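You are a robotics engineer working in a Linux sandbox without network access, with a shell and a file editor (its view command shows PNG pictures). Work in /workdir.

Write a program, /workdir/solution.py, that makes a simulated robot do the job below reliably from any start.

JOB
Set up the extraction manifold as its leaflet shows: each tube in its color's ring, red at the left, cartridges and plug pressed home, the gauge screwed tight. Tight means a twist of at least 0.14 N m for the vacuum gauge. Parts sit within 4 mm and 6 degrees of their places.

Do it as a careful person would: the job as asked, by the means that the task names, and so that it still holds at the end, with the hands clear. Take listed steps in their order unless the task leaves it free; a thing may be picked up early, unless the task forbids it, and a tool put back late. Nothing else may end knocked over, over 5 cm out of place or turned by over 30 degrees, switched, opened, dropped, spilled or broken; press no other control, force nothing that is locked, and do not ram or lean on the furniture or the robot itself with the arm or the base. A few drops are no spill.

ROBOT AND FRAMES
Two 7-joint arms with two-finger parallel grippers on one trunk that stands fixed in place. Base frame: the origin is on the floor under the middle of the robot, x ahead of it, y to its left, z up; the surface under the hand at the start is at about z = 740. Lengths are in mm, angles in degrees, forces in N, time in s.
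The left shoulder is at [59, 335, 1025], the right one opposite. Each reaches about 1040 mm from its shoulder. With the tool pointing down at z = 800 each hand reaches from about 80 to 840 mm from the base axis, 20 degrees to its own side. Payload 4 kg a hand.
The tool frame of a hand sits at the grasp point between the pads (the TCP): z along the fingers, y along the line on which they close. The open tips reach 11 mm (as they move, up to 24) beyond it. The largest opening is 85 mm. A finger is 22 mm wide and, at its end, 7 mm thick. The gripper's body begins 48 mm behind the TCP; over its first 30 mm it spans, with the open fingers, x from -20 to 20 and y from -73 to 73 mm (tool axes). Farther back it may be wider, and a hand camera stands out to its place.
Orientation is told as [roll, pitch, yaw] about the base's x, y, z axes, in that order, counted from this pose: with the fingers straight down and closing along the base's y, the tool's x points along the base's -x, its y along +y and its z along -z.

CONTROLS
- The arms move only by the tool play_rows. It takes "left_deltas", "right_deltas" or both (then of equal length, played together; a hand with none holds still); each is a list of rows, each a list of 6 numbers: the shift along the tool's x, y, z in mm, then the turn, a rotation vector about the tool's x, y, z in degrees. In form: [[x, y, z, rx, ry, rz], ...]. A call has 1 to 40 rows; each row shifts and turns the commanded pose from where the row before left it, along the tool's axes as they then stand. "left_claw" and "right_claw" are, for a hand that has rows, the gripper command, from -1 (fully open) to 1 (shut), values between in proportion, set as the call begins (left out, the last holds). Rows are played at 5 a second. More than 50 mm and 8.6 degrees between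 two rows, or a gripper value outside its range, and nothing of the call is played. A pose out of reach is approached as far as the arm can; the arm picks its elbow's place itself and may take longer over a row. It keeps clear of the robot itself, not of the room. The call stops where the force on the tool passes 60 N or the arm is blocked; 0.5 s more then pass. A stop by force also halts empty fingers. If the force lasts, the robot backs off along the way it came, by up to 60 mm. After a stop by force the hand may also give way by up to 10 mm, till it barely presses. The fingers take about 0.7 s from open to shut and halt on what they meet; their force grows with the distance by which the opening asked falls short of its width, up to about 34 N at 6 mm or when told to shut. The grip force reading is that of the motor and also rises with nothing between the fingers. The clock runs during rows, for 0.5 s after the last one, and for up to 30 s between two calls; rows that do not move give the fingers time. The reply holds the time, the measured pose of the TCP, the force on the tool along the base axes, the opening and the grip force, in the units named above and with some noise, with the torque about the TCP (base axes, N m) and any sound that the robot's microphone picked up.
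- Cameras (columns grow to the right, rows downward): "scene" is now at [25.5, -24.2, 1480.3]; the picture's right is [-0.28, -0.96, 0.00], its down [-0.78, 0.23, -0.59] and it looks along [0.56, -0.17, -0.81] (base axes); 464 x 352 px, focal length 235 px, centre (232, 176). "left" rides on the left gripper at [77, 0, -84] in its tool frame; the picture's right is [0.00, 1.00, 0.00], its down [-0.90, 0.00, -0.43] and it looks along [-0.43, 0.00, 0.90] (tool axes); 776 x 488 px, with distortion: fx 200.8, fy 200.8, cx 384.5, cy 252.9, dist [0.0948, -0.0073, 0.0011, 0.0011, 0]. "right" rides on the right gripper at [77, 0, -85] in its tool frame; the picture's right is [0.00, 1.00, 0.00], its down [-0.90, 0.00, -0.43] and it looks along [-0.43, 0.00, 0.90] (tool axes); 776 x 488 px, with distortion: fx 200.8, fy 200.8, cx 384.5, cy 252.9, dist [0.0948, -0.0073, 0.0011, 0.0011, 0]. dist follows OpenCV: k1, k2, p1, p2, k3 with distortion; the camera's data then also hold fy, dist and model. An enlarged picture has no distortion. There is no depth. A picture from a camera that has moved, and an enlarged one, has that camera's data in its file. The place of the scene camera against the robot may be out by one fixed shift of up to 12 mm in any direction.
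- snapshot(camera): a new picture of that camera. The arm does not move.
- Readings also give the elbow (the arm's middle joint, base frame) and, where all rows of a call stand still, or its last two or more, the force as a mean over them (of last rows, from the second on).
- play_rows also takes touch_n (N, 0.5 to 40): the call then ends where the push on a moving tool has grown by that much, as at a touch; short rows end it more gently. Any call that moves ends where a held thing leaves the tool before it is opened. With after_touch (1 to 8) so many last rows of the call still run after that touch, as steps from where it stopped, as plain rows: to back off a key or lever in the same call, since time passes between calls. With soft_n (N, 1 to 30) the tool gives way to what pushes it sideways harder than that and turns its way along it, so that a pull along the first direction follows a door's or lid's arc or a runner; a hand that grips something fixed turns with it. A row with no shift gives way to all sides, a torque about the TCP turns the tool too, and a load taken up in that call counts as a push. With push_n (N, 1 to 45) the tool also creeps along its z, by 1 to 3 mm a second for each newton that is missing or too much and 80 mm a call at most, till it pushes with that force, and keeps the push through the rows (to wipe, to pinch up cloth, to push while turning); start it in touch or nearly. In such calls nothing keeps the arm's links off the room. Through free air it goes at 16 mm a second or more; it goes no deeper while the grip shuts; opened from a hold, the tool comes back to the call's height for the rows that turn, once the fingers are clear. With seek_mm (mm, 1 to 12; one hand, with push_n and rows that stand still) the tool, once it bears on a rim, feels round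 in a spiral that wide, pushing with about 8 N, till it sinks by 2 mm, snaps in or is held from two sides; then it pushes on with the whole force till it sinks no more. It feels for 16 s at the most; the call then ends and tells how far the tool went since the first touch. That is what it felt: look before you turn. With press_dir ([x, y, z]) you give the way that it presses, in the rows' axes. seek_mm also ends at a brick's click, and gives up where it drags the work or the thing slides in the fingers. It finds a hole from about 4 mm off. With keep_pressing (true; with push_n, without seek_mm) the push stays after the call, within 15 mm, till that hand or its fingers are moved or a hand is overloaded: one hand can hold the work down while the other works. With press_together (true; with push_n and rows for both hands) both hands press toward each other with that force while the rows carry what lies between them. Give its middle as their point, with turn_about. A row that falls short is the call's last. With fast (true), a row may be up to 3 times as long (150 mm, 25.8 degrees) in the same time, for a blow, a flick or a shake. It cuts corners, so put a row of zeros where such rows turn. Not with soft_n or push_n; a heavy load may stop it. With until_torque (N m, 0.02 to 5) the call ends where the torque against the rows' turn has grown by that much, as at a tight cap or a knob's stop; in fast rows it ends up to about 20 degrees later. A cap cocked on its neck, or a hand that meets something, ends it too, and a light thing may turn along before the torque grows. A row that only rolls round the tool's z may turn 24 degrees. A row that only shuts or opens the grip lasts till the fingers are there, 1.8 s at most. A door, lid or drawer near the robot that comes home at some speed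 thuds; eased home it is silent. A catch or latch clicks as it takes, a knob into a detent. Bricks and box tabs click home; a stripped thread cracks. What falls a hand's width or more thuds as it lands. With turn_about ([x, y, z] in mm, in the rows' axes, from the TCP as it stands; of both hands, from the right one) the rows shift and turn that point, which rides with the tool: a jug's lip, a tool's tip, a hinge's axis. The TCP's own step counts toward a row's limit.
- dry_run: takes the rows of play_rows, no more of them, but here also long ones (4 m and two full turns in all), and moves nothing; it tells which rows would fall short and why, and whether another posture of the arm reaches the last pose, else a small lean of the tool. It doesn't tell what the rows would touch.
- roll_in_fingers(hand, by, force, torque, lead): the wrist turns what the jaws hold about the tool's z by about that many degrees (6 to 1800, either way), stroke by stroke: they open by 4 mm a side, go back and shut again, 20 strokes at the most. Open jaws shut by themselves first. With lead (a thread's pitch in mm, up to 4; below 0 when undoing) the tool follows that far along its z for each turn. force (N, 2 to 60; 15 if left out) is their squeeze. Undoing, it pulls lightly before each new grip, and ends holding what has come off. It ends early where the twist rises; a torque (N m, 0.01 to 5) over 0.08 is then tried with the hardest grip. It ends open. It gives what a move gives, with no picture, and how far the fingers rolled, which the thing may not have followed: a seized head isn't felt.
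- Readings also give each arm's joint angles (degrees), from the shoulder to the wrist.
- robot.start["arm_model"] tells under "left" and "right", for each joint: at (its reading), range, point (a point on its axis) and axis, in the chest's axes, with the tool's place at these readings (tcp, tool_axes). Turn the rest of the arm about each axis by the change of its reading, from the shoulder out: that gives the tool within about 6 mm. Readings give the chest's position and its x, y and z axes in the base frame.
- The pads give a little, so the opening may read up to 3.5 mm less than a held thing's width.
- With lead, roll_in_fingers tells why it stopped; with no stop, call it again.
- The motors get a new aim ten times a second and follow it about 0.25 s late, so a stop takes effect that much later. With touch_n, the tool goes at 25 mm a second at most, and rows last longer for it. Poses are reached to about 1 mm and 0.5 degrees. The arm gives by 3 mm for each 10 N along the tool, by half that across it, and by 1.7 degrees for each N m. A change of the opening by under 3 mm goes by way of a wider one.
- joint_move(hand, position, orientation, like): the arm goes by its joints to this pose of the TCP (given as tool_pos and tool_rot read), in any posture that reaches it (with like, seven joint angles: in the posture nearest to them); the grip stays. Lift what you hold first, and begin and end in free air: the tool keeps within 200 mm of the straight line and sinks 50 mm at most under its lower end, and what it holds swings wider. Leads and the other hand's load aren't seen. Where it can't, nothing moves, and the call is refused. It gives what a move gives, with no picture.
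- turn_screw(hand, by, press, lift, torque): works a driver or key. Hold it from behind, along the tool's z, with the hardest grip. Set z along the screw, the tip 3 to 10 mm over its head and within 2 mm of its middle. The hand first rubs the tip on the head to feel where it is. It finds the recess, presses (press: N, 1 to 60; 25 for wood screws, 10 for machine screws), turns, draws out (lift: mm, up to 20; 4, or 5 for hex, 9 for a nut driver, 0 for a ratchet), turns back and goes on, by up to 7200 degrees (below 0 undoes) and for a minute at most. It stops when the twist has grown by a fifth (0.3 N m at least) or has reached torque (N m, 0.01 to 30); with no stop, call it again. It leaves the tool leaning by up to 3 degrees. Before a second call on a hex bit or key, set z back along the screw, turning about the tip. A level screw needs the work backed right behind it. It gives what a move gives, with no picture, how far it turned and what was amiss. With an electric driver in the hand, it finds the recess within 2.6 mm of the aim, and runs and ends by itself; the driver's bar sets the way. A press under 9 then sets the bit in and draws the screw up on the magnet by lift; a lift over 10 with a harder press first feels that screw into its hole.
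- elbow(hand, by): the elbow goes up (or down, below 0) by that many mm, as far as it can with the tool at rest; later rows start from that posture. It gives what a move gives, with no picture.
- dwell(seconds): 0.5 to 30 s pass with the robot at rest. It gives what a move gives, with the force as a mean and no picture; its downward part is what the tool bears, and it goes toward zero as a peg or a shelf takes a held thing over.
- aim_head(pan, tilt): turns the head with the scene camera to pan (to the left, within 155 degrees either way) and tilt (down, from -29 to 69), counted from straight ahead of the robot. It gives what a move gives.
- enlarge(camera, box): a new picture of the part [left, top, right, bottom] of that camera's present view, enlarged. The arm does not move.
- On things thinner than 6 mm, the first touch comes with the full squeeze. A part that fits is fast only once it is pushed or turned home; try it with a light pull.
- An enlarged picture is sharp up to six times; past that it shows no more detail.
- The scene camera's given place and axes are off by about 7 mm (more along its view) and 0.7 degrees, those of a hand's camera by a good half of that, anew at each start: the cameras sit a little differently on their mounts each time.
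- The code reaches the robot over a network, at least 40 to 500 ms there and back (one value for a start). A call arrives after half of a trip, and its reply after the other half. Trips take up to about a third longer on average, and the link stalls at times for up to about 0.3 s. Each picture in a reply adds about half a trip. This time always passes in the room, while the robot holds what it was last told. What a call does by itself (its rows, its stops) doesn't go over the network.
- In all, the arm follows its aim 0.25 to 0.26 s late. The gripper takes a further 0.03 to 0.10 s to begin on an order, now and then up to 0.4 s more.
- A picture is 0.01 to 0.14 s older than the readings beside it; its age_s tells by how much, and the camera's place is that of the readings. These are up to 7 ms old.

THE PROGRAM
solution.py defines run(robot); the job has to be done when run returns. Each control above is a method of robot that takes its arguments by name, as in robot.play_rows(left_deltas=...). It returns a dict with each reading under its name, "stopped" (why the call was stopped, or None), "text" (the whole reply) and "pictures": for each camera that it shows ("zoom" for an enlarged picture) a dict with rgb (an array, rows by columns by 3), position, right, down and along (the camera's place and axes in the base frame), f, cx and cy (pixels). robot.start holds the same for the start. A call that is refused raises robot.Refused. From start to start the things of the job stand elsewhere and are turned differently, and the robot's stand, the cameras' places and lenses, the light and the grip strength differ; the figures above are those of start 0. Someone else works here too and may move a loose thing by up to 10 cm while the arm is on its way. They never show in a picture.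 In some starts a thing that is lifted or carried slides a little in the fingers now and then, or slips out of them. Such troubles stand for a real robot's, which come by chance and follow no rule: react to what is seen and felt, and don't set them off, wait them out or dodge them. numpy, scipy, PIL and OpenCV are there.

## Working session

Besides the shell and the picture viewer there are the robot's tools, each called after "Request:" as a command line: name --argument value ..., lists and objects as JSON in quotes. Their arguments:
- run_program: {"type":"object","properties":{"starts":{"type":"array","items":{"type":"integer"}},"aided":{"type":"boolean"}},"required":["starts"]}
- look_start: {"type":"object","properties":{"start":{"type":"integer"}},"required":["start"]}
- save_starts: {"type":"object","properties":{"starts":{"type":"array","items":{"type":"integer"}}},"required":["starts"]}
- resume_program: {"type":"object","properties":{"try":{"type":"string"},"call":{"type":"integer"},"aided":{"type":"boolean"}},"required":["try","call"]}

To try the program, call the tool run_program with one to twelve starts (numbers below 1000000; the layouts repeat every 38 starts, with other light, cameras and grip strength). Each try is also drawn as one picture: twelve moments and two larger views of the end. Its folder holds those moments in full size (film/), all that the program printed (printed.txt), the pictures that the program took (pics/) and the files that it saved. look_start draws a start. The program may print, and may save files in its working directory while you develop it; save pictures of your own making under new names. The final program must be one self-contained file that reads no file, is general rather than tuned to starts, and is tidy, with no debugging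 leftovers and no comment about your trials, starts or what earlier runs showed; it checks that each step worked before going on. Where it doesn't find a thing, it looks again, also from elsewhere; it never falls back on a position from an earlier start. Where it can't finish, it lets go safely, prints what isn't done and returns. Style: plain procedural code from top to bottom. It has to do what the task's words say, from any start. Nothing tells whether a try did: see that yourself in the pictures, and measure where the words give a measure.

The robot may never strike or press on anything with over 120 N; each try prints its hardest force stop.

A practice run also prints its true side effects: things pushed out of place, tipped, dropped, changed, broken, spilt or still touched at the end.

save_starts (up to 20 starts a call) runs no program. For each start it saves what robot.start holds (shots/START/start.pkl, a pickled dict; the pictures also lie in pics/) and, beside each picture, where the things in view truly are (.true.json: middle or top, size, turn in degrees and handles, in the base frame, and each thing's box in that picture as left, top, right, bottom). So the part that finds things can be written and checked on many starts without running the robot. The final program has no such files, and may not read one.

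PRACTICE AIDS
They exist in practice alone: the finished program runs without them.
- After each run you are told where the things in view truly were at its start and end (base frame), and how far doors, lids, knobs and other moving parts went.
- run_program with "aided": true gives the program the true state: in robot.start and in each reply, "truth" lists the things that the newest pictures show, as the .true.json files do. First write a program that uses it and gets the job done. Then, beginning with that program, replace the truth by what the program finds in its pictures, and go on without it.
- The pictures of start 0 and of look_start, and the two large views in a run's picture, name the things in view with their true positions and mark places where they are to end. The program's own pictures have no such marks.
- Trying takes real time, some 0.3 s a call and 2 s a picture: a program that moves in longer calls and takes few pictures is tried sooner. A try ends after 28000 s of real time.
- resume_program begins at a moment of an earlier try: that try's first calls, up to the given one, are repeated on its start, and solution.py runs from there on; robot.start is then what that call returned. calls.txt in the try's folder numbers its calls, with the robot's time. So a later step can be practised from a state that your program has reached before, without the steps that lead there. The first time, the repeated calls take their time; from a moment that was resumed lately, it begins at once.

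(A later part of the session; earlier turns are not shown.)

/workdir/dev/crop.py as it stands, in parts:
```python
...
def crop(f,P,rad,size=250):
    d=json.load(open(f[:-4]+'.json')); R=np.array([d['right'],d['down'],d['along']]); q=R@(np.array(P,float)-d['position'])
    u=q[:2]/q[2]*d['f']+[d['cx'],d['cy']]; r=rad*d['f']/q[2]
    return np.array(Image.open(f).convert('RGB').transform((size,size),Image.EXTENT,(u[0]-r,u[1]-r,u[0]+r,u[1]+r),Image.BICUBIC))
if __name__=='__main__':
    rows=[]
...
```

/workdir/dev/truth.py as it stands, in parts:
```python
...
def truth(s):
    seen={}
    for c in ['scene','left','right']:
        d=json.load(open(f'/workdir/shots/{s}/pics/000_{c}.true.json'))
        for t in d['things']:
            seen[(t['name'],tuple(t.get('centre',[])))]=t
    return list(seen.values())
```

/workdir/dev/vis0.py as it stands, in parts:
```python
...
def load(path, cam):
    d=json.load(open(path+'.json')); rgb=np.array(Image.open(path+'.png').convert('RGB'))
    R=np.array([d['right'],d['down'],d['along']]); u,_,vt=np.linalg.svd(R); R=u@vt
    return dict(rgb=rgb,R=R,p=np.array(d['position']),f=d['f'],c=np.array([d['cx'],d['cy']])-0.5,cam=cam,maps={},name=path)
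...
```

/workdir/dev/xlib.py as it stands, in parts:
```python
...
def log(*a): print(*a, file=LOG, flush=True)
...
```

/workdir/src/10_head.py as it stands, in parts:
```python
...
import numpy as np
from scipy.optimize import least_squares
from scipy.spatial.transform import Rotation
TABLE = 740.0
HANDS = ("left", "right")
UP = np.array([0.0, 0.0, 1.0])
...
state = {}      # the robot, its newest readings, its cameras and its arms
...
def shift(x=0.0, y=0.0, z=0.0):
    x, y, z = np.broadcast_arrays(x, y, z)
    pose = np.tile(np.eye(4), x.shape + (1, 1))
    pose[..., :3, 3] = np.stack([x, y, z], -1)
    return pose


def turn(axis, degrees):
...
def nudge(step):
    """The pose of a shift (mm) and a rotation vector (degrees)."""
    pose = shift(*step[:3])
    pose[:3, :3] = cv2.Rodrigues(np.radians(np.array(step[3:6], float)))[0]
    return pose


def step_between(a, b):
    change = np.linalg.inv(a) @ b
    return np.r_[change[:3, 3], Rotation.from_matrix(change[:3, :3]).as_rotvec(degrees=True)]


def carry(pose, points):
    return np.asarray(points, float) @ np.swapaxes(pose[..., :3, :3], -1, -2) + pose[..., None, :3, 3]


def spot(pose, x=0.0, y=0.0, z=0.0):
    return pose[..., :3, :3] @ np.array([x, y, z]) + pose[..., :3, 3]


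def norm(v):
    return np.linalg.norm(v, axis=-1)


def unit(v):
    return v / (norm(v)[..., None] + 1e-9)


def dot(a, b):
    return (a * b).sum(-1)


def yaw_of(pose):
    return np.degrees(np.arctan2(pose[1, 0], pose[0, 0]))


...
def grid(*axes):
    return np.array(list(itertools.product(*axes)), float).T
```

View /workdir/pics/a.png

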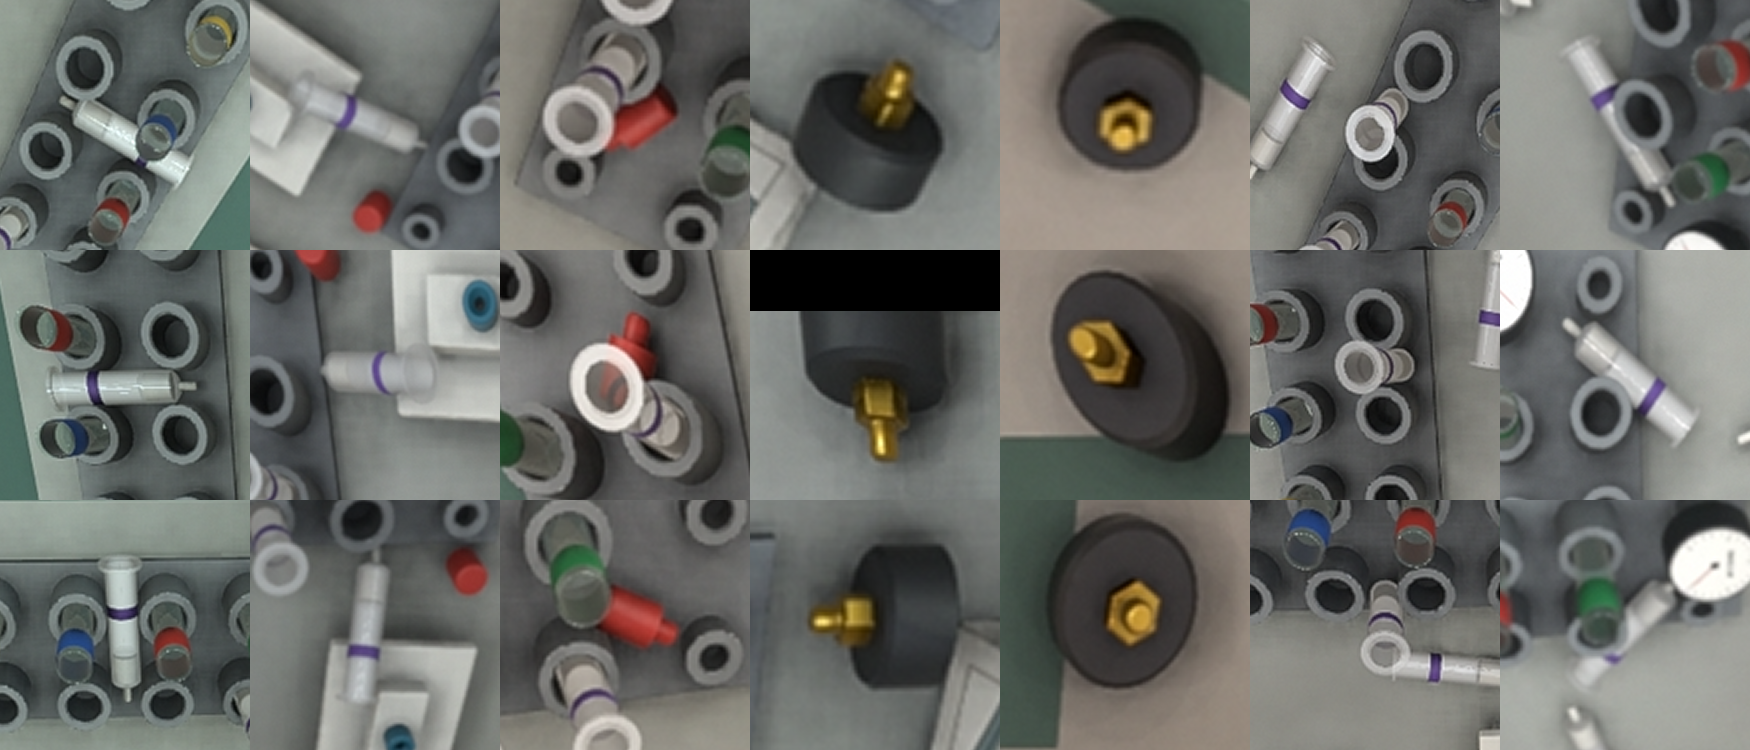

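```bash
cd /workdir && cat > src/20_models.py <<'EOF'


# ---------------------------------------------------------------- what the things look like

HUES = {"red": (190, 50, 45), "yellow": (200, 160, 50), "green": (50, 130, 70), "blue": (50, 80, 160),
        "teal": (40, 100, 125), "purple": (110, 70, 150)}
SHADES = [*HUES, "light", "dark"]
RING_COLOURS = ("red", "yellow", "green", "blue")
ROW = (-57.0, -19.0, 19.0, 57.0)        # rings of the rack and ports of the lid, along their length
PLUG_PORT, GAUGE_PORT = (134.0, 26.0), (134.0, -26.0)
WIDE_SOCKETS = [(x, y) for x in (-23.0, 23.0) for y in (-92.0, -48.0, -4.0, 40.0)]
SMALL_SOCKETS = [(-23.0, 90.0), (23.0, 90.0)]


def samples(shade, x, y, z, radius, angle, spun=1, upright=0, out=(1, 0), face=(0, 0), back=(0, 0), limit=0.1):
    """Points of an outline at which a shade falls off towards `out`, one row each.

    A point lies at `radius` and `angle` from (x, y, z); a spun one counts its angle from the viewer's side.
    Directions are (radial, axial). A point shows when `face` looks at the viewer and `back` does not.
    """
    limit = limit if any(face) else -1
    columns = (x, y, z, radius, np.radians(angle), spun, upright, *out, *face, *back, limit, SHADES.index(shade))
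    return np.stack(np.broadcast_arrays(*columns), -1).reshape(-1, len(columns)).astype(float)


def circle(shade, radius, z, at=(0, 0), count=16, face=(0, 1), **sides):
    return samples(shade, *at, z, radius, (np.arange(count) + 0.5) * 360 / count, face=face, **sides)


def flanks(shade, radius, low, high, at=(0, 0), count=4, **sides):
    heights = low + (high - low) * (np.arange(count) + 0.5) / count
    return samples(shade, *at, heights, radius, np.array([[-90], [90]]), upright=1, **sides)


def corner(shade, radius, z, end, at=(0, 0), count=16):
    """The edge of a cylinder's upper (1) or lower (-1) end, where it stands against the background."""
    return np.vstack([circle(shade, radius, z, at, count, out=(1, end), face=face, back=back, limit=0)
                      for face, back in (((0, end), (1, 0)), ((1, 0), (0, end)))])


def band(shade, radius, low, high, count):
    rims = [circle(shade, radius, z, count=20, out=(0, end), face=(1, 0)) for z, end in ((low, -1), (high, 1))]
    return np.vstack([flanks(shade, radius, low, high, count=count), *rims])


def frame(shade, x0, x1, half, z, sides="ends long", step=14, **facing):
    """The edges of a level rectangle."""
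    rows = []
    facing = {"face": (0, 1), "spun": 0} | facing
    if "long" in sides:
        xs = np.arange(x0 + 5, x1 - 4, step)
        rows += [samples(shade, xs, sign * half, z, 0, 90 * sign, **facing) for sign in (-1, 1)]
    ys = np.linspace(5 - half, half - 5, int(2 * half / step) + 2)
    rows += [samples(shade, x, ys, z, 0, angle, **facing)
             for x, angle, side in ((x0, 180, "first"), (x1, 0, "last")) if side in sides or "ends" in sides]
    return np.vstack(rows)


def block(x0, x1, half, low, high, y=0.0):
    return [(x0 + x1) / 2, y, low, high, (x1 - x0) / 2, half, 0]


def drum(radius, low, high, at=(0, 0)):
    return [*at, low, high, 0, 0, radius]


def tank_kind(covered):
    rim = [frame("dark", -D.tank_l, D.tank_l, D.tank_w, D.rim_z), frame("dark", -D.tank_li, D.tank_li, D.tank_wi, D.rim_z, out=(-1, 0))]
    return {
        "outline": [*([] if covered else rim),
                    *[circle("yellow", D.brass_r, D.brass_z, (D.port_x, y), face=(0, 1), back=(1, 0)) for y in (-D.port_y, D.port_y)],
                    *[circle("yellow", D.brass_ri, D.brass_zi, (D.port_x, y), out=(-1, 0)) for y in (-D.port_y, D.port_y)],
                    frame("dark", 112, D.block_l, D.block_w, D.block_z, "long last", 9, back=(1, 0)),
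                    frame("teal", -D.base_l0, D.base_l1, D.base_w, D.base_z0, face=(1, 0), out=(1, -1))],
        "marks": [("yellow", 6, [(*port, 48) for port in (PLUG_PORT, GAUGE_PORT)])],
        "solids": [block(-104, 158, 43, 0, 12), block(100, 154, 39, 0, 40), block(154, 176, 5, 21, 33),
                   block(-100, 100, 2.5, 0, 97, 34.5), block(-100, 100, 2.5, 0, 97, -34.5),
                   block(-100, -95, 37, 0, 97), block(95, 100, 37, 0, 97),
                   drum(9, 40, 49, PLUG_PORT), drum(9, 40, 49, GAUGE_PORT)]}


def tube_kind(colour):
    return {
        "outline": [band(colour, D.tube_r, D.tube_b0, D.tube_b1, 6), flanks("dark", D.tube_r2, 8, 48, count=3),
                    corner("dark", D.tube_r3, D.tube_top, 1, count=8)],
        "marks": [(colour, 6, [(0, 0, 60)])], "solids": [drum(8, 0, 75)], "length": 75}


def make_kinds():
    return {
    "tank": tank_kind(False),
    "covered tank": tank_kind(True),
    "rack": {
        "outline": [circle(colour, radius, D.ring_z, (x, 0), out=(out, 0))
                    for colour, x in zip(RING_COLOURS, ROW) for radius, out in ((D.ring_ro, 1), (D.ring_ri, -1))],
        "marks": [(colour, 11, [(x, 0, 46)]) for colour, x in zip(RING_COLOURS, ROW)],
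        "solids": [block(-92, 92, 29, 0, 4), block(-81, 81, 22, 0, 46),
                   block(-86, -80, 12, 0, 80), block(80, 86, 12, 0, 80)]},
    "lid": {
        "outline": [*[part for x in ROW for part in (
            corner("teal", D.lport_r, D.lport_z1, 1, (x, 0)), corner("teal", D.lport_r0, D.lport_z0, -1, (x, 0)),
            flanks("teal", D.lport_r0, 43, 52, (x, 0), 1))],
            frame("light", -D.lid_l, D.lid_l, D.lid_w, D.lid_z1, back=(1, 0)), frame("light", -D.lid_l, D.lid_l, D.lid_w, D.lid_z0, face=(1, 0), out=(1, -1))],
        "marks": [("teal", 5, [(x, 0, 49) for x in ROW[:2]])],
        "solids": [block(-95, 95, 32, 0, 20), block(-100, 100, 37, 20, 28), block(-82, 82, 13, 28, 42),
                   *[drum(7.5, 42, 54, (x, 0)) for x in ROW]]},
    "holder": {
        "outline": [*[circle("light", D.sock_r, D.sock_z, (np.sign(at[0]) * D.sock_x, at[1]), 12) for at in WIDE_SOCKETS],
                    *[circle("light", D.ssock_r, D.ssock_z, (np.sign(at[0]) * D.sock_x, D.ssock_y), 12) for at in SMALL_SOCKETS],
                    frame("dark", -D.hold_w, D.hold_w, D.hold_l, D.hold_z)],
        "marks": [("dark", 5, [(*at, 30) for at in WIDE_SOCKETS] + [(*at, 18) for at in SMALL_SOCKETS])],
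        "solids": [block(-44, 44, 112, 0, 5), *[drum(14, 5, 32, at) for at in WIDE_SOCKETS],
                   *[drum(10, 5, 21, at) for at in SMALL_SOCKETS]]},
    **{colour + " tube": tube_kind(colour) for colour in RING_COLOURS},
    "cartridge": {
        "outline": [band("purple", D.cb_r, D.cb_0, D.cb_1, 3), flanks("light", D.c_r, 14, 70, count=8),
                    corner("light", D.cf_r, D.cf_z, 1), flanks("light", D.ct_r, 1, 9, count=3),
                    corner("light", 1.2, D.ct_z, -1, count=6)],
        "marks": [("purple", 5, [(0, 0, 52)])],
        "solids": [drum(2, 0, 10), drum(7.8, 10, 72.5), drum(11, 72.5, 75)], "length": 75},
    "plug": {
        "outline": [flanks("red", D.p_r, 11, 27), corner("red", D.p_rt, D.p_z1, 1), corner("red", D.p_rb, D.p_z0, -1),
                    flanks("red", D.ps_r, 1, 7, count=3, face=(0, -1), limit=-0.4)],
        "marks": [("red", 6, [(0, 0, 19)])], "solids": [drum(4, 0, 9), drum(8, 9, 29)], "length": 29},
    "gauge": {
        "outline": [circle("light", D.dial_r, D.dial_z, count=24, limit=0.2), flanks("dark", D.g_r, 20, 34),
                    corner("dark", D.g_rt, D.g_z1, 1, count=24), corner("dark", D.g_rb, D.g_z0, -1, count=24),
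                    flanks("yellow", D.gs_r, 1, 8, count=3, face=(0, -1), limit=-0.4),
                    flanks("yellow", D.gn_r, 10, 16, count=3, face=(0, -1), limit=-0.3)],
        "marks": [("light", 12, [(0, 0, 36)]), ("yellow", 5, [(0, 0, 9)])],
        "solids": [drum(4, 0, 9), drum(8, 9, 18), drum(20, 18, 36)], "length": 36},
}
class D:
    tank_l=99.5; tank_w=36.5; tank_li=95; tank_wi=32; rim_z=97; brass_r=8.9; brass_z=49; brass_ri=5; brass_zi=48; port_x=134; port_y=26
    block_l=154; block_w=39; block_z=40; base_l0=104; base_l1=158; base_w=43; base_z0=0
    tube_r=8; tube_b0=51; tube_b1=68; tube_r2=8; tube_r3=8; tube_top=75
    ring_z=46; ring_ro=15.8; ring_ri=10.6; lport_r=7.2; lport_r0=7.2; lport_z1=53.5; lport_z0=42; lid_l=100; lid_w=37; lid_z1=27.5; lid_z0=20
    sock_r=14; sock_z=32; sock_x=23; ssock_r=10; ssock_z=21; ssock_y=90; hold_w=44; hold_l=112; hold_z=3
    cb_r=7.8; cb_0=49; cb_1=55; c_r=7.8; cf_r=11; cf_z=74.5; ct_r=2; ct_z=0
    p_r=8; p_rt=7.5; p_z1=28.5; p_rb=7.5; p_z0=9.5; ps_r=4
    dial_r=18; dial_z=36; g_r=20; g_rt=19.7; g_z1=35.7; g_rb=19.7; g_z0=18.3; gs_r=3.7; gn_r=7
def rebuild():
    KINDS.update(make_kinds())
    for kind in KINDS.values(): kind["outline"] = np.vstack(kind["outline"])
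KINDS = {}
rebuild()
EOF
cat > src/30_vision.py <<'EOF'


# ---------------------------------------------------------------- seeing

def shade_maps(rgb):
    """One map for each shade, white-balanced on the greys, scaled so that a clear edge is a step of about 1."""
    image = cv2.GaussianBlur(rgb.astype(np.float32), (0, 0), 0.8) + 10
    for spread in (0.3, 0.12):
        tints = (image / image.mean(2, keepdims=True))[::4, ::4]
        greys = tints[np.ptp(tints, axis=2) < spread]
        if len(greys) > 100:
            image /= np.median(greys, axis=0)
    light = image.mean(2)
    chroma = (image - light[..., None]) / (light[..., None] + 25)
    maps = []
    for rgb in HUES.values():
        hue = unit(np.array(rgb) - np.mean(rgb))
        maps.append(np.maximum(chroma @ hue - 1.5 * np.abs(chroma @ np.cross(hue, unit(np.ones(3)))), 0) / 0.15)
    return np.array([*maps, np.log(light) / 0.2, -np.log(light) / 0.2], np.float32)


def new_view(hand, picture):
    camera = shift(*picture["position"])
    camera[:3, :3] = Rotation.from_matrix(np.array([picture[k] for k in ("right", "down", "along")]).T).as_matrix()
    return {"hand": hand, "camera": camera, "f": picture["f"], "centre": np.array([picture["cx"], picture["cy"]]) - 0.5,
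            "maps": shade_maps(picture["rgb"]), "spots": {}}


def camera_of(view):
    return view["camera"] @ state["mount"][view["hand"]]


def project(view, points):
    """Pixels of points, their depth, and whether they are in the picture."""
    local = (points - spot(camera_of(view))) @ camera_of(view)[:3, :3]
    depth = np.maximum(local[..., 2], 1)
    pixels = local[..., :2] / depth[..., None] * view["f"] + view["centre"]
    inside = (depth > 30) & (pixels > 3).all(-1) & (pixels < np.array(view["maps"].shape[:0:-1]) - 4).all(-1)
    return pixels, depth, inside


def trace(outline, pose, view):
    """An outline as a view would show it: points, pixels, pixel normals, pixels per mm, and two masks."""
    x, y, z, radius, angle, spun, upright = outline.T[:7]
    eye = spot(np.linalg.inv(pose) @ camera_of(view))[..., None, :]
    angle = angle + spun * np.arctan2(eye[..., 1] - y, eye[..., 0] - x)
    radial = np.stack([np.cos(angle), np.sin(angle), 0 * angle], -1)
    local = outline[:, :3] + radius[:, None] * radial
    out, face, back = (outline[:, k, None] * radial + outline[:, k + 1, None] * UP for k in (7, 9, 11))
    sight = unit(eye - local)
    across = np.cross(np.where(upright[:, None] > 0, UP, np.cross(UP, radial)), sight)
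    facing = (dot(face, sight) > outline[:, 13]) & (dot(back, sight) <= 0) & (norm(across) > 0.3)
    across = across * np.sign(dot(across, out))[..., None] @ np.swapaxes(pose[..., :3, :3], -1, -2)
    points = carry(pose, local)
    pixels, depth, inside = project(view, points)
    return points, pixels, unit(across @ camera_of(view)[:3, :2]), view["f"] / depth, facing, facing & inside


def rough_match(outline, poses, view, reach=2.5):
    """For each pose, the share of the outline that lies within `reach` of a fitting edge, and the share in view."""
    _, pixels, normals, scale, facing, shown = trace(outline, poses, view)
    ends = np.rint(pixels + np.multiply.outer([-reach, reach], normals * scale[..., None])).astype(int)
    height, width = view["maps"].shape[1:]
    inner, outer = view["maps"][outline[:, 14].astype(int), ends[..., 1].clip(0, height - 1), ends[..., 0].clip(0, width - 1)]
    count = np.maximum(facing.sum(-1), 1)
    return (np.clip(inner - outer, -0.5, 1) * shown).sum(-1) / count, shown.sum(-1) / count


def find_edges(outline, pose, view, reach):
    """The edges of the picture that lie within `reach` mm of an outline."""
    points, pixels, normals, scale, facing, shown = trace(outline, pose, view)
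    pixels, normals, shade = pixels[shown], normals[shown], outline[shown, 14]
    span = np.maximum(reach * scale[shown], 2.0)
    offsets = span[:, None] * np.linspace(-1, 1, 21)

    def level(gap):
        at = pixels[:, None] + (offsets + gap)[..., None] * normals[:, None]
        return map_coordinates(view["maps"], [shade[:, None] + 0 * offsets, at[..., 1], at[..., 0]], order=1, mode="nearest")

    gap = np.clip(0.5 * scale[shown], 1.2, 2.5)[:, None]
    fall = level(-gap) - level(gap)
    best = (fall * np.exp(-0.7 * np.linspace(-1, 1, 21) ** 2))[:, 1:-1].argmax(1) + 1
    before, peak, after = (fall[np.arange(len(best)), best + k] for k in (-1, 0, 1))
    fine = np.clip(0.5 * (before - after) / np.minimum(before - 2 * peak + after, -1e-6), -1, 1)
    offset = (best + fine - 10) / 10 * span
    return {"local": carry(np.linalg.inv(pose), points[shown]), "pixels": pixels + offset[:, None] * normals,
            "normals": normals, "weight": np.clip(peak / 0.6, 0, 1) * (peak >= np.maximum(before, after)),
            "miss": offset / np.maximum(scale[shown], 1.0), "share": shown.sum() / max(facing.sum(), 1)}


def match(kind, pose, views):
    """How well the views bear out this pose (0 to 1), and in how many views' worth the thing is."""
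    edges = [find_edges(KINDS[kind]["outline"], pose, view, 2.0) for view in views]
    hits = sum(e["share"] * (e["weight"] * np.exp(-(e["miss"] / 1.2) ** 2)).mean() for e in edges if e["share"])
    seen = sum(e["share"] for e in edges)
    return hits / max(seen, 0.4), seen


def edge_equations(edges, pose, pivot, view, reach):
    """Weighted pixel errors of the edges, and how they change as the thing moves about `pivot` or the camera moves."""
    camera = camera_of(view)
    points = carry(pose, edges["local"])
    pixels, depth, _ = project(view, points)
    error = dot(edges["pixels"] - pixels, edges["normals"])
    slant = -dot(edges["normals"], pixels - view["centre"]) / view["f"]
    pull = np.c_[edges["normals"], slant] * (view["f"] / depth)[:, None] @ camera[:3, :3].T
    noise = np.maximum(0.25 * view["f"] / depth, 0.5)
    weight = edges["weight"] / noise / np.sqrt(1 + (error / (0.8 * reach * noise)) ** 2) ** 1.5
    by_thing, by_camera = (np.c_[pull @ axes[:3, :3], np.radians(np.cross(points - spot(axes), pull)) @ axes[:3, :3]]
                           for axes in (pivot, camera))
    return error * weight, by_thing * weight[:, None], -by_camera * weight[:, None]


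def fit(kind, pose, views, freedom, reaches=(4, 2.5, 1.5, 1), axes=np.eye(4)):
    """Moves a pose onto the views' edges. `freedom` is the doubt in mm and degrees along and about `axes`."""
    pivot = shift(*spot(pose, z=KINDS[kind].get("length", 0) * 0.65) - spot(axes)) @ axes
    rest, step = np.linalg.inv(pivot) @ pose, np.zeros(6)
    stiffness = np.diag(1 / np.square(freedom))
    for reach in reaches:
        found = [(find_edges(KINDS[kind]["outline"], pose, view, reach), view) for view in views]
        for _ in range(3):
            parts = [edge_equations(e, pose, pivot @ shift(*step[:3]), view, reach) for e, view in found]
            errors, slopes = (np.concatenate([part[k] for part in parts]) for k in (0, 1))
            step += np.linalg.solve(slopes.T @ slopes + stiffness, slopes.T @ errors - stiffness @ step)
            pose = pivot @ nudge(step) @ rest
    return pose


def spot_map(view, shade, size):
    """How much each pixel looks like the middle of a patch of this shade and size."""
    if (shade, size) not in view["spots"]:
        sigma = size * view["f"] / (spot(view["camera"])[2] - TABLE - 20)
        image = cv2.resize(view["maps"][SHADES.index(shade)], None, fx=0.5, fy=0.5, interpolation=cv2.INTER_AREA)
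        view["spots"][shade, size] = (cv2.GaussianBlur(image, (0, 0), sigma / 2)
                                      - cv2.GaussianBlur(image, (0, 0), sigma * 1.2))
    return view["spots"][shade, size]


def spot_points(view, shade, size, heights, most):
    """The strongest patches of a view, carried along their rays to these heights: (patches, heights, 3)."""
    image = spot_map(view, shade, size)
    rows, columns = np.nonzero((image >= cv2.dilate(image, np.ones((7, 7)))) & (image > 0.06))
    order = np.argsort(-image[rows, columns])[:most]
    pixels = np.c_[columns, rows][order] * 2 + 0.5
    rays = np.c_[(pixels - view["centre"]) / view["f"], np.ones(len(pixels))] @ camera_of(view)[:3, :3].T
    rays = rays[rays[:, 2] < -0.2]
    eye = spot(camera_of(view))
    return eye + rays[:, None] * ((np.asarray(heights) - eye[2]) / rays[:, 2:])[..., None]


def on_bench(points):
    ahead = carry(np.linalg.inv(state["leaflet"]), points)
    return (points[..., 0] > 240) & (np.abs(points[..., 1] + 120) < 560) & ((ahead[..., 2] > 2) | (ahead[..., 1] > 210))


def distinct(poses, scores, most, apart):
    """The best poses, no two of which put the origin and the tips of their axes within `apart`."""
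    tips = carry(poses, np.vstack([np.zeros(3), 50 * np.eye(3)]))
    picked, scores = [], scores.copy()
    while len(picked) < most and len(scores) and scores.max() > 0:
        picked.append(scores.argmax())
        scores[norm(tips - tips[picked[-1]]).max(1) < apart] = 0
    return poses[picked]


FLAT = np.array([50, 50, 0.05, 0.02, 0.02, 20])
LOOSE = np.array([50, 50, 50, 30, 30, 30])


def search_flat(kind, view, freedom=FLAT):
    """The best pose in one view for a thing that stands on the table, and how well it matches."""
    outline = KINDS[kind]["outline"]
    poses = []
    for shade, size, anchors in KINDS[kind]["marks"]:
        for anchor in anchors:
            points = spot_points(view, shade, size, [TABLE + anchor[2]], 10)[:, 0]
            points = points[on_bench(points)][:7]
            poses.append(shift(*points.T)[:, None] @ turn("z", np.arange(0, 360, 3)) @ shift(*-np.array(anchor)))
    poses = np.concatenate(poses).reshape(-1, 4, 4)
    poses = poses[np.argsort(-rough_match(outline[::5], poses, view, 3.5)[0])[:300]]
    fits = [fit(kind, pose, [view], freedom, (6, 4, 2.5, 1.5))
            for pose in distinct(poses, rough_match(outline, poses, view, 3.0)[0], 4, 8)]
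    scores = [np.prod(match(kind, pose, [view])) for pose in fits]
    return (fits[np.argmax(scores)], max(scores)) if fits else (None, 0)


def lowest_point(kind, poses):
    solids = np.array(KINDS[kind]["solids"])
    rise = poses[..., 2, 2, None]
    ends = np.minimum(solids[:, 2] * rise, solids[:, 3] * rise) - solids[:, 6] * np.sqrt(1 - np.minimum(rise ** 2, 1))
    return poses[..., 2, 3] + ends.min(-1)


def search_small(kind, views, most):
    """Poses of a small round part in any attitude that several views agree on, the best first, with their match."""
    outline = KINDS[kind]["outline"]
    tilt, heading = np.concatenate([grid([tilt], np.arange(0, 360, step)) for tilt, step in (
        (0, 360), (12, 60), (30, 25), (50, 18), (70, 15), (88, 12), (105, 15), (180, 360))], 1)
    attitudes = turn("z", heading) @ turn("y", tilt)
    fits = []
    for shade, size, (anchor,) in KINDS[kind]["marks"]:
        points = np.concatenate([spot_points(view, shade, size, TABLE + np.arange(4, 190, 2), 12) for view in views])
        votes = np.zeros(points.shape[:2])
        for view in views:
            pixels, _, inside = project(view, points)
            column, row = np.moveaxis(pixels / 2 - 0.25, -1, 0)
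            votes += np.sqrt(np.maximum(map_coordinates(spot_map(view, shade, size), [row, column], order=1), 0)) * inside
        votes *= on_bench(points)
        seeds = shift(*points[np.arange(len(points)), votes.argmax(1)].T)
        for seed in distinct(seeds, votes.max(1), most + 5, 14):
            poses = seed @ attitudes @ shift(*-np.array(anchor))
            poses = poses[lowest_point(kind, poses) > TABLE - 9]
            near = [view for view in views if project(view, spot(seed))[2]]
            scores = sum(rough_match(outline, poses, view, 3.0)[0] for view in near) + np.zeros(len(poses))
            for pose in distinct(poses, scores - 0.15 * len(near), 3, 25):
                pose = fit(kind, pose, near, LOOSE, (5, 3, 2, 1.2))
                score, seen = match(kind, pose, near)
                if lowest_point(kind, pose) > TABLE - 3 and seen > 1.2:
                    fits.append((score * seen / (seen + 0.5), pose))
    results = []
    for score, pose in sorted(fits, key=lambda item: -item[0]):
        if all(norm(spot(pose, *anchor) - spot(other, *anchor)) > 14 for _, other in results):
            results.append((score, pose))
    return results


def calibrate(views):
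    """Finds the large things in every view, then fits their places and the two cameras' mounts together."""
    poses, sightings = {}, []
    for kind in ("tank", "rack", "lid", "holder"):
        found = [(*search_flat(kind, view, FLAT + [0, 0, 8, 0.5, 0.5, 0]), view) for view in views]
        found = [item for item in found if item[1] > 0.25]
        if not found:
            continue
        support = [sum(score for other, score, _ in found if norm(spot(other) - spot(pose)) < 30) + own
                   for pose, own, _ in found]
        best = found[np.argmax(support)][0]
        poses[kind] = shift(*spot(best)[:2], TABLE) @ turn("z", yaw_of(best))
        for pose, _, view in found:
            pose = pose @ turn("z", 180 * (kind == "lid" and pose[:3, 0] @ best[:3, 0] < 0))
            if norm(spot(pose) - spot(best)) < 30 and pose[:3, 0] @ best[:3, 0] > 0.99:
                sightings.append((kind, view, find_edges(KINDS[kind]["outline"], pose, view, 1.5)))
    names = [*HANDS, *poses]
    stiffness = np.diag(1 / np.r_[np.tile([6, 6, 6, 0.6, 0.6, 0.6], 2), np.tile(FLAT, len(poses))] ** 2)
    for reach in (30, 10, 3, 1.5, 1.5, 1, 1):
        if reach < 3:
            sightings = [(kind, view, find_edges(KINDS[kind]["outline"], poses[kind], view, reach))
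                         for kind, view, _ in sightings]
        normal, gain = stiffness.copy(), np.zeros(len(stiffness))
        gain[:12] = -stiffness[:12, :12] @ np.concatenate([step_between(np.eye(4), state["mount"][h]) for h in HANDS])
        for kind, view, edges in sightings:
            errors, by_thing, by_camera = edge_equations(edges, poses[kind], poses[kind], view, reach)
            slopes = np.zeros((len(errors), len(names), 6))
            slopes[:, names.index(kind)], slopes[:, names.index(view["hand"])] = by_thing, by_camera
            slopes = slopes.reshape(len(errors), len(gain))
            normal += slopes.T @ slopes
            gain += slopes.T @ errors
        for name, step in zip(names, np.linalg.solve(normal, gain).reshape(-1, 6)):
            if name in HANDS:
                state["mount"][name] = state["mount"][name] @ nudge(step)
            else:
                poses[name] = shift(*spot(poses[name], *step[:3])[:2], TABLE) @ turn("z", yaw_of(poses[name]) + step[5])
    return poses
EOF
sed -i 's/from scipy.optimize import least_squares/from scipy.ndimage import map_coordinates/' src/10_head.py
cat > dev/vlib.py <<'EOF'
import sys,glob,json,pickle,time
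sys.path.insert(0,'/workdir')
from dev.truth import truth
from PIL import Image
for f in sorted(glob.glob('/workdir/src/*.py')): exec(compile(open(f).read(),f,'exec'))
np.set_printoptions(suppress=True,precision=2,linewidth=200)
def loadview(f,hand):
    d=json.load(open(f[:-4]+'.json')); d['rgb']=np.array(Image.open(f).convert('RGB')); v=new_view(hand,d); v['rgb']=d['rgb']; v['file']=f; return v
def survey_views(s): return [loadview(f,'right' if i<4 else 'left') for i,f in enumerate(sorted(glob.glob('/workdir/data/s%d/*.png'%s)))]
def reset():
    state['mount']={h:np.eye(4) for h in HANDS}; state['leaflet']=shift(900,0,TABLE)@turn('y',-58)
NAMES={'tank':'tank','rack':'rack','lid':'lid','holder':'holder','cartridge':'cartridge','plug':'plug','gauge':'gauge',**{c+' tube':c+' coll' for c in RING_COLOURS}}
def true_of(s,kind): return [t for t in truth(s) if NAMES[kind] in t['name']]
def overlay(view,items,scale=1):
    im=cv2.resize(view['rgb'],None,fx=scale,fy=scale,interpolation=cv2.INTER_CUBIC)
    for kind,pose in items:
        _,px,_,_,_,sh=trace(KINDS[kind]['outline'],pose,view)
        for u in px[sh]: cv2.circle(im,tuple(np.round(((u+.5)*scale-.5)*16).astype(int)),16,(255,0,255),-1,cv2.LINE_AA,4)
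    return im
STARTS=[3,6,8,12,15,17,22,26,27,30]
EOF
cat > dev/v1.py <<'EOF'
exec(open('/workdir/dev/vlib.py').read())
out={}
for s in STARTS:
    reset(); V=survey_views(s); t=time.time(); P=calibrate(V); out[s]=(dict(state['mount']),P)
    print(s,'%.1fs'%(time.time()-t),*[step_between(np.eye(4),state['mount'][h]) for h in HANDS])
    line=''
    for k,p in P.items():
        T=true_of(s,k)[0]; c=spot(p,27 if k=='tank' else 0); m=180 if k=='lid' else 360
        line+=' %s %s %.1f m%.2f/%.1f'%(k,(c[:2]-T['centre'][:2]).round(1),(yaw_of(p)-T['yaw']+m/2)%m-m/2,*match(k,p,V))
    print('  ',line)
pickle.dump(out,open('data/cal.pkl','wb'))
EOF
python dev/v1.py
```

```text
3 3.0s [ 0.59 -0.94  5.24 -0.06 -0.16  0.01] [ 1.35  1.09 -9.91 -0.04 -0.07 -0.34]
    tank [ 0.4 -1. ] 0.2 m0.31/5.7 rack [ 0.4 -0.5] 0.7 m0.42/3.0 lid [ 0.4 -0.7] 0.2 m0.26/7.3 holder [0.1 1.3] 0.1 m0.29/5.4
6 3.0s [ 1.82 -4.31 -0.97  0.14 -0.19 -0.04] [-0.71  0.72 -1.02 -0.5   0.12 -0.28]
    tank [-0.7 -0.3] -0.2 m0.34/6.0 rack [-0.6  0.7] 0.1 m0.55/3.3 lid [-0.6  0.4] 0.3 m0.30/6.9 holder [-0.8  1.2] 0.1 m0.28/5.4
8 2.8s [ 2.28 -0.69 -1.58  0.13 -0.1  -0.14] [-0.98  0.39 -2.27  0.08  0.3   0.18]
    tank [ 0.3 -0.1] -0.1 m0.28/5.1 rack [-0.2 -0.6] -0.0 m0.33/4.2 lid [1.6 0.2] -0.4 m0.26/6.8 holder [0.7 0.9] 0.1 m0.35/5.5
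12 2.8s [-1.63 -1.38  5.93 -0.25 -0.34  0.05] [-0.21 -3.52  1.61 -0.01 -0.19  0.35]
    tank [ 0.5 -0.9] 0.4 m0.29/4.9 rack [ 0.5 -0.2] 0.1 m0.49/7.0 lid [-0.5  0.1] 0.2 m0.51/2.9 holder [0.  1.2] 0.1 m0.33/5.4
15 2.8s [ 1.15  2.57 -2.51  0.    0.32  0.02] [ 2.8   0.91 -9.79  0.42 -0.3   0.21]
    tank [ 0.4 -0.3] -0.6 m0.24/5.8 rack [ 0.5 -0.4] 0.1 m0.27/3.7 lid [ 0.7 -1.2] -0.1 m0.23/6.4 holder [0.2 0.8] 0.0 m0.27/4.8
17 2.9s [ 1.29  2.96 -3.52  0.07 -0.14 -0.22] [ 0.21  6.21 -1.29 -0.02 -0.43  0.21]
    tank [-0.1 -0.1] -0.4 m0.24/5.2 rack [-1.3 -0.6] 0.2 m0.38/4.5 lid [-0.6  0.5] 0.1 m0.32/7.2 holder [-0.8  1.4] 0.1 m0.33/5.9
22 2.6s [-1.92 -0.91 -1.96 -0.1  -0.01  0.15] [-0.29 -0.87  0.24 -0.26  0.13 -0.24]
    tank [-1.1 -1.8] -0.5 m0.21/5.2 rack [-0.5 -1.7] 0.3 m0.30/1.7 lid [1.2 0.9] 0.6 m0.16/4.8 holder [-51.7  -4.1] 179.8 m0.20/5.8
26 2.7s [-0.86  6.4  -0.02  0.26  0.    0.16] [ 1.7   1.36 -6.42 -0.36 -0.53  0.07]
    tank [-1.5 -1. ] 0.1 m0.26/4.8 rack [0.1 0.1] 0.8 m0.31/3.5 lid [ 0.2 -0.6] -0.0 m0.29/7.2 holder [-0.2  1.6] 0.0 m0.25/5.4
27 2.6s [-2.23  2.86 -1.11 -0.26 -0.4  -0.06] [ 2.97  7.22 -3.16  0.36 -0.31  0.24]
    tank [0.8 0.8] 0.2 m0.26/4.8 rack [-0.1  0.2] 0.3 m0.32/3.4 lid [0.7 0.3] 0.1 m0.27/7.2 holder [0.5 1.4] 0.0 m0.32/5.4
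30 2.7s [-3.35  0.27  4.83  0.02 -0.05 -0.06] [-6.07 -1.92 -1.86  0.5  -0.03  0.25]
    tank [-0.7  0.4] -0.6 m0.32/3.8 rack [-0.1 -0.2] 0.0 m0.46/4.2 lid [ 0.4 -0.3] 0.0 m0.32/6.9 holder [0.5 1. ] -0.2 m0.33/5.2
```

```bash
cd /workdir && cat > dev/v2.py <<'EOF'
exec(open('/workdir/dev/vlib.py').read())
s=int(sys.argv[1]); reset(); V=survey_views(s); m,P=pickle.load(open('data/cal.pkl','rb'))[s]; state['mount']=m
for k in P:
    for v in V[:3]:
        e=find_edges(KINDS[k]['outline'],P[k],v,2.0)
        if e['share']>.5: print(k,'share %.2f'%e['share'],'w',np.percentile(e['weight'],[10,50,90]),'miss',np.percentile(e['miss'],[10,30,50,70,90]))
Image.fromarray(overlay(V[int(sys.argv[2])],P.items(),2)).save('pics/a.png')
EOF
python dev/v2.py 22 2
```

```text
tank share 0.63 w [0. 0. 1.] miss [-1.6 -1.2 -0.2  0.8  1.8]
tank share 0.96 w [0. 0. 1.] miss [-1.2  -0.8  -0.25  0.4   1.94]
tank share 0.83 w [0. 0. 1.] miss [-1.8  -0.89 -0.22  0.6   1.93]
rack share 1.00 w [0. 0. 1.] miss [-1.   -0.6  -0.35 -0.09  0.17]
lid share 1.00 w [0. 0. 0.] miss [-1.4 -1.  -0.8 -0.4  0.6]
lid share 0.94 w [0. 0. 1.] miss [-2.   -1.4  -0.8  -0.15  0.02]
lid share 0.90 w [0. 0. 1.] miss [-1.2  -0.83 -0.31 -0.02  0.09]
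holder share 1.00 w [0.   0.   0.05] miss [-1.   -0.6   0.48  1.2   2.  ]
holder share 1.00 w [0. 0. 1.] miss [-1.86 -0.21  0.22  0.8   1.84]
```

View /workdir/pics/a.png

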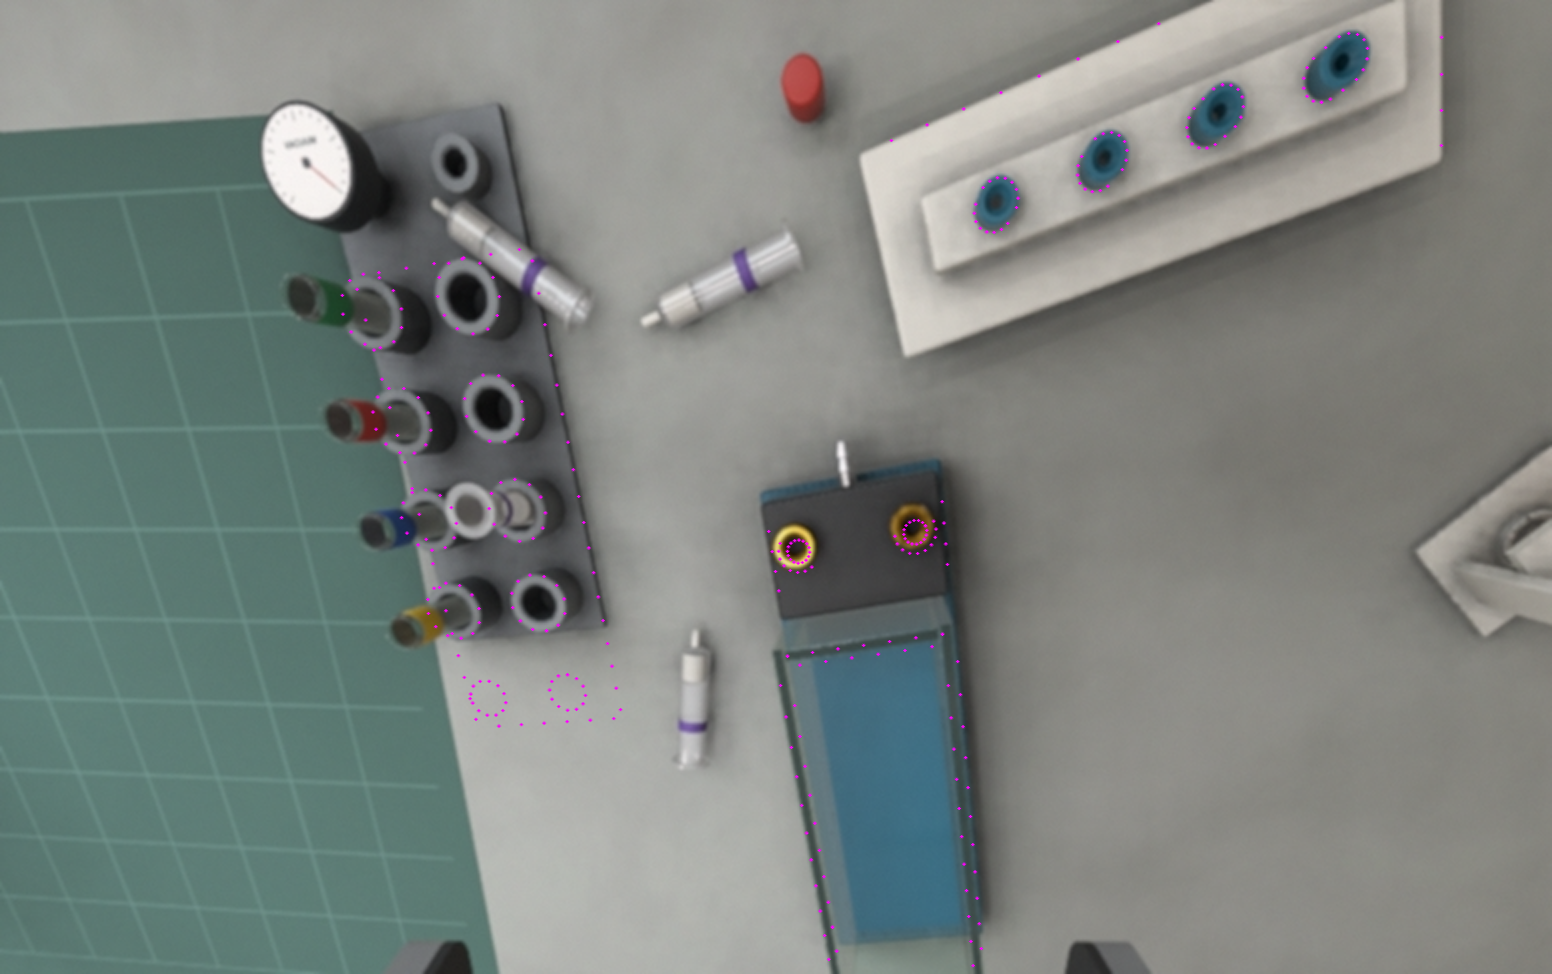

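```bash
cd /workdir && python - <<'EOF'
s=open('src/30_vision.py').read()
s=s.replace("""    best = (fall * np.exp(-0.7 * np.linspace(-1, 1, 21) ** 2))[:, 1:-1].argmax(1) + 1
""","""    crests = fall[:, 1:-1] * (fall[:, 1:-1] >= np.maximum(fall[:, :-2], fall[:, 2:]))
    best = (np.sqrt(np.maximum(crests, 0)) * np.exp(-0.7 * np.linspace(-0.9, 0.9, 19) ** 2)).argmax(1) + 1
""").replace('''"miss": offset''','''"shown": shown, "miss": offset''')
s=s.replace("span = np.maximum(reach * scale[shown], 2.0)","span = np.maximum(reach * scale[shown], 2.5)")
open('src/30_vision.py','w').write(s)
s=open('src/20_models.py').read()
s=s.replace("face=(1, 0), out=(1, -1))","face=(1, 0), out=(1, -1), limit=0)")
s=s.replace("for x in (-23.0, 23.0) for y","for x in (-24.0, 22.0) for y").replace("[(-23.0, 90.0), (23.0, 90.0)]","[(-24.0, 90.0), (22.0, 90.0)]")
s=s.replace("D.sock_r, D.sock_z, (np.sign(at[0]) * D.sock_x, at[1])","D.sock_r if at[0] < 0 else D.sock_r2, D.sock_z if at[0] < 0 else D.sock_z2, (-D.sock_x if at[0] < 0 else D.sock_x2, at[1] + D.sock_dy)")
s=s.replace("D.ssock_r, D.ssock_z, (np.sign(at[0]) * D.sock_x, D.ssock_y)","D.ssock_r if at[0] < 0 else D.ssock_r2, D.ssock_z if at[0] < 0 else D.ssock_z2, (-D.ssock_x if at[0] < 0 else D.ssock_x2, D.ssock_y)")
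s=s.replace("sock_x=23;","sock_x=24; sock_x2=22; sock_r2=14; sock_z2=32; sock_dy=0; ssock_x=24; ssock_x2=22; ssock_r2=10; ssock_z2=21;")
open('src/20_models.py','w').write(s)
EOF
python dev/v1.py | grep tank; cat > dev/v3.py <<'EOF'
exec(open('/workdir/dev/vlib.py').read())
import re
def dims_fit(scenes, dims, free_mount, freedom, rounds=(2.5,2,1.5,1.5,1,1)):
    """scenes: list of (views, mounts, [[kind,pose],..])"""
    for reach in rounds:
        base={k:KINDS[k]['outline'].copy() for k in KINDS}; der={}
        for d in dims:
            setattr(D,d,getattr(D,d)+.01); rebuild(); der[d]={k:KINDS[k]['outline'].copy() for k in KINDS}; setattr(D,d,getattr(D,d)-.01)
        rebuild(); nd=len(dims); H=np.eye(nd)/4; g=np.zeros(nd); back=[]; res=[]
        for V,m,items in scenes:
            state['mount']=m; n=12+6*len(items); A=np.zeros((n+nd,n+nd)); b=np.zeros(n+nd)
            A[np.arange(n),np.arange(n)]=1/np.r_[np.tile([6,6,6,.6,.6,.6] if free_mount else [1e-3]*6,2),np.tile(freedom,len(items))]**2
            for i,(k,p) in enumerate(items):
                for v in V:
                    e=find_edges(base[k],p,v,reach)
                    if e['share']<.3: continue
                    er,bt,bc=edge_equations(e,p,shift(*spot(p)),v,reach); J=np.zeros((len(er),n+nd)); h=HANDS.index(v['hand'])
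                    J[:,6*h:6*h+6]=bc; J[:,12+6*i:18+6*i]=bt; X=trace(base[k],p,v)[0]
                    for j,d in enumerate(dims):
                        if der[d][k].shape==base[k].shape and np.any(der[d][k]!=base[k]): J[:,n+j]=dot(bt[:,:3],(trace(der[d][k],p,v)[0]-X)[e['shown']])/.01
                    A+=J.T@J; b+=J.T@er; res+=list(np.abs(e['miss'][e['weight']>.8]))
            Ai=np.linalg.inv(A[:n,:n]); H+=A[n:,n:]-A[n:,:n]@Ai@A[:n,n:]; g+=b[n:]-A[n:,:n]@Ai@b[:n]; back.append((Ai,A[:n,n:],b[:n]))
        x=np.linalg.solve(H,g)
        for d,dx in zip(dims,x): setattr(D,d,getattr(D,d)+dx)
        for (V,m,items),(Ai,B,b) in zip(scenes,back):
            y=(Ai@(b-B@x)).reshape(-1,6)
            for h,st in zip(HANDS,y): m[h]=m[h]@nudge(st)
            for it,st in zip(items,y[2:]): it[1]=shift(*spot(it[1]))@nudge(st)@shift(*-spot(it[1]))@it[1]
        rebuild()
    print('median miss',np.median(res)); print('; '.join('%s=%.2f(%.2f)'%(d,getattr(D,d),s) for d,s in zip(dims,np.sqrt(np.diag(np.linalg.inv(H))))))
def save_dims(dims):
    s=open('src/20_models.py').read(); i=s.index('class D:'); t=s[i:]
    for d in dims: t=re.sub(r'\b%s=-?[\d.]+'%d,'%s=%.1f'%(d,getattr(D,d)),t)
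    open('src/20_models.py','w').write(s[:i]+t)
if __name__=='__main__':
    C=pickle.load(open('data/cal.pkl','rb')); scenes=[]
    for s in STARTS:
        reset(); scenes.append((survey_views(s),C[s][0],[[k,p] for k,p in C[s][1].items() if abs((yaw_of(p)-true_of(s,k)[0]['yaw']+90)%180-90)<2 and norm(spot(p)[:2]-true_of(s,k)[0]['centre'][:2])<30]))
    dims='tank_l tank_w tank_li tank_wi rim_z brass_r brass_z brass_ri brass_zi port_x port_y block_l block_w block_z base_l0 base_l1 base_w base_z0 ring_z ring_ro ring_ri lport_r lport_r0 lport_z1 lport_z0 lid_l lid_w lid_z1 lid_z0 sock_r sock_z sock_x sock_x2 sock_r2 sock_z2 sock_dy ssock_x ssock_x2 ssock_r2 ssock_z2 ssock_r ssock_z ssock_y hold_w hold_l hold_z'.split()
    dims_fit(scenes,dims,True,FLAT)
    if len(sys.argv)>1: save_dims(dims)
EOF
python dev/v3.py
```

```text
    tank [ 0.  -1.1] 0.3 m0.65/5.8 rack [ 0.1 -0.7] 0.4 m0.80/3.0 lid [ 0.5 -0.9] 0.2 m0.67/7.3 holder [0.1 0.1] -0.0 m0.54/5.4
    tank [-0.5 -0.6] -0.0 m0.63/6.1 rack [-0.8  0.6] -0.0 m0.93/3.3 lid [-0.4  0.4] 0.4 m0.71/7.0 holder [-0.6  0.1] -0.0 m0.59/5.4
    tank [ 0.1 -0.1] -0.3 m0.59/5.1 rack [-0.1 -0.7] -0.0 m0.74/4.2 lid [1.6 0.1] -0.5 m0.65/6.8 holder [ 0.7 -0.1] -0.1 m0.59/5.4
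    tank [ 0.4 -0.9] 0.3 m0.61/4.9 rack [ 0.3 -0.1] 0.2 m0.83/7.0 lid [-0.4 -0. ] 0.2 m0.81/2.9 holder [0.1 0.1] 0.0 m0.57/5.4
    tank [ 0.5 -0.5] -0.3 m0.55/5.9 rack [0.5 0.1] 0.5 m0.75/3.6 lid [ 0.5 -0.9] -0.1 m0.58/6.4 holder [ 0.1 -0.2] 0.0 m0.55/4.8
    tank [-0.7  0.1] -0.3 m0.53/5.2 rack [-1.1 -0.5] 0.3 m0.82/4.5 lid [-0.5  0.3] 0.1 m0.67/7.2 holder [-0.7  0.3] 0.1 m0.56/5.9
    tank [-0.8 -1.2] -0.7 m0.51/5.2 rack [-0.5 -1.5] 0.2 m0.76/1.7 lid [ 0.4 -0.2] 0.3 m0.55/4.9 holder [0.2 0. ] -0.3 m0.48/6.0
    tank [-1.4 -1.3] 0.2 m0.57/4.8 rack [-0.  -0.2] 0.5 m0.74/3.5 lid [ 0.5 -0.4] 0.0 m0.64/7.2 holder [-0.2  0.3] -0.1 m0.52/5.4
    tank [0.1 0.4] 0.4 m0.56/4.8 rack [-0.1 -0.1] 0.1 m0.78/3.4 lid [0.4 0.2] 0.0 m0.68/7.2 holder [0.6 0.3] -0.2 m0.56/5.4
    tank [-0.7 -0.1] -0.5 m0.65/3.9 rack [-0.1 -0.3] 0.1 m0.85/4.2 lid [ 0.4 -0.1] -0.0 m0.68/6.9 holder [ 0.6 -0.1] -0.3 m0.60/5.2
median miss 0.21246414702891803
tank_l=99.00(0.03); tank_w=35.95(0.01); tank_li=95.12(0.02); tank_wi=32.15(0.01); rim_z=96.23(0.06); brass_r=9.55(0.04); brass_z=48.50(0.13); brass_ri=3.61(0.02); brass_zi=46.82(0.08); port_x=134.00(0.03); port_y=25.95(0.02); block_l=153.99(0.07); block_w=39.99(0.06); block_z=35.38(0.16); base_l0=103.52(0.07); base_l1=157.69(0.07); base_w=42.69(0.03); base_z0=4.66(0.11); ring_z=45.88(0.07); ring_ro=15.33(0.01); ring_ri=10.99(0.01); lport_r=6.96(0.03); lport_r0=6.46(0.02); lport_z1=52.21(0.08); lport_z0=42.70(0.07); lid_l=99.81(0.03); lid_w=36.78(0.02); lid_z1=26.79(0.08); lid_z0=20.47(0.09); sock_r=14.07(0.02); sock_z=30.67(0.07); sock_x=24.20(0.03); sock_x2=21.76(0.03); sock_r2=14.11(0.01); sock_z2=30.80(0.07); sock_dy=-0.40(0.04); ssock_x=24.19(0.05); ssock_x2=24.80(0.05); ssock_r2=9.99(0.02); ssock_z2=18.69(0.09); ssock_r=9.98(0.03); ssock_z=18.59(0.10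); ssock_y=89.49(0.06); hold_w=45.00(0.02); hold_l=113.22(0.04); hold_z=1.61(0.07)
```

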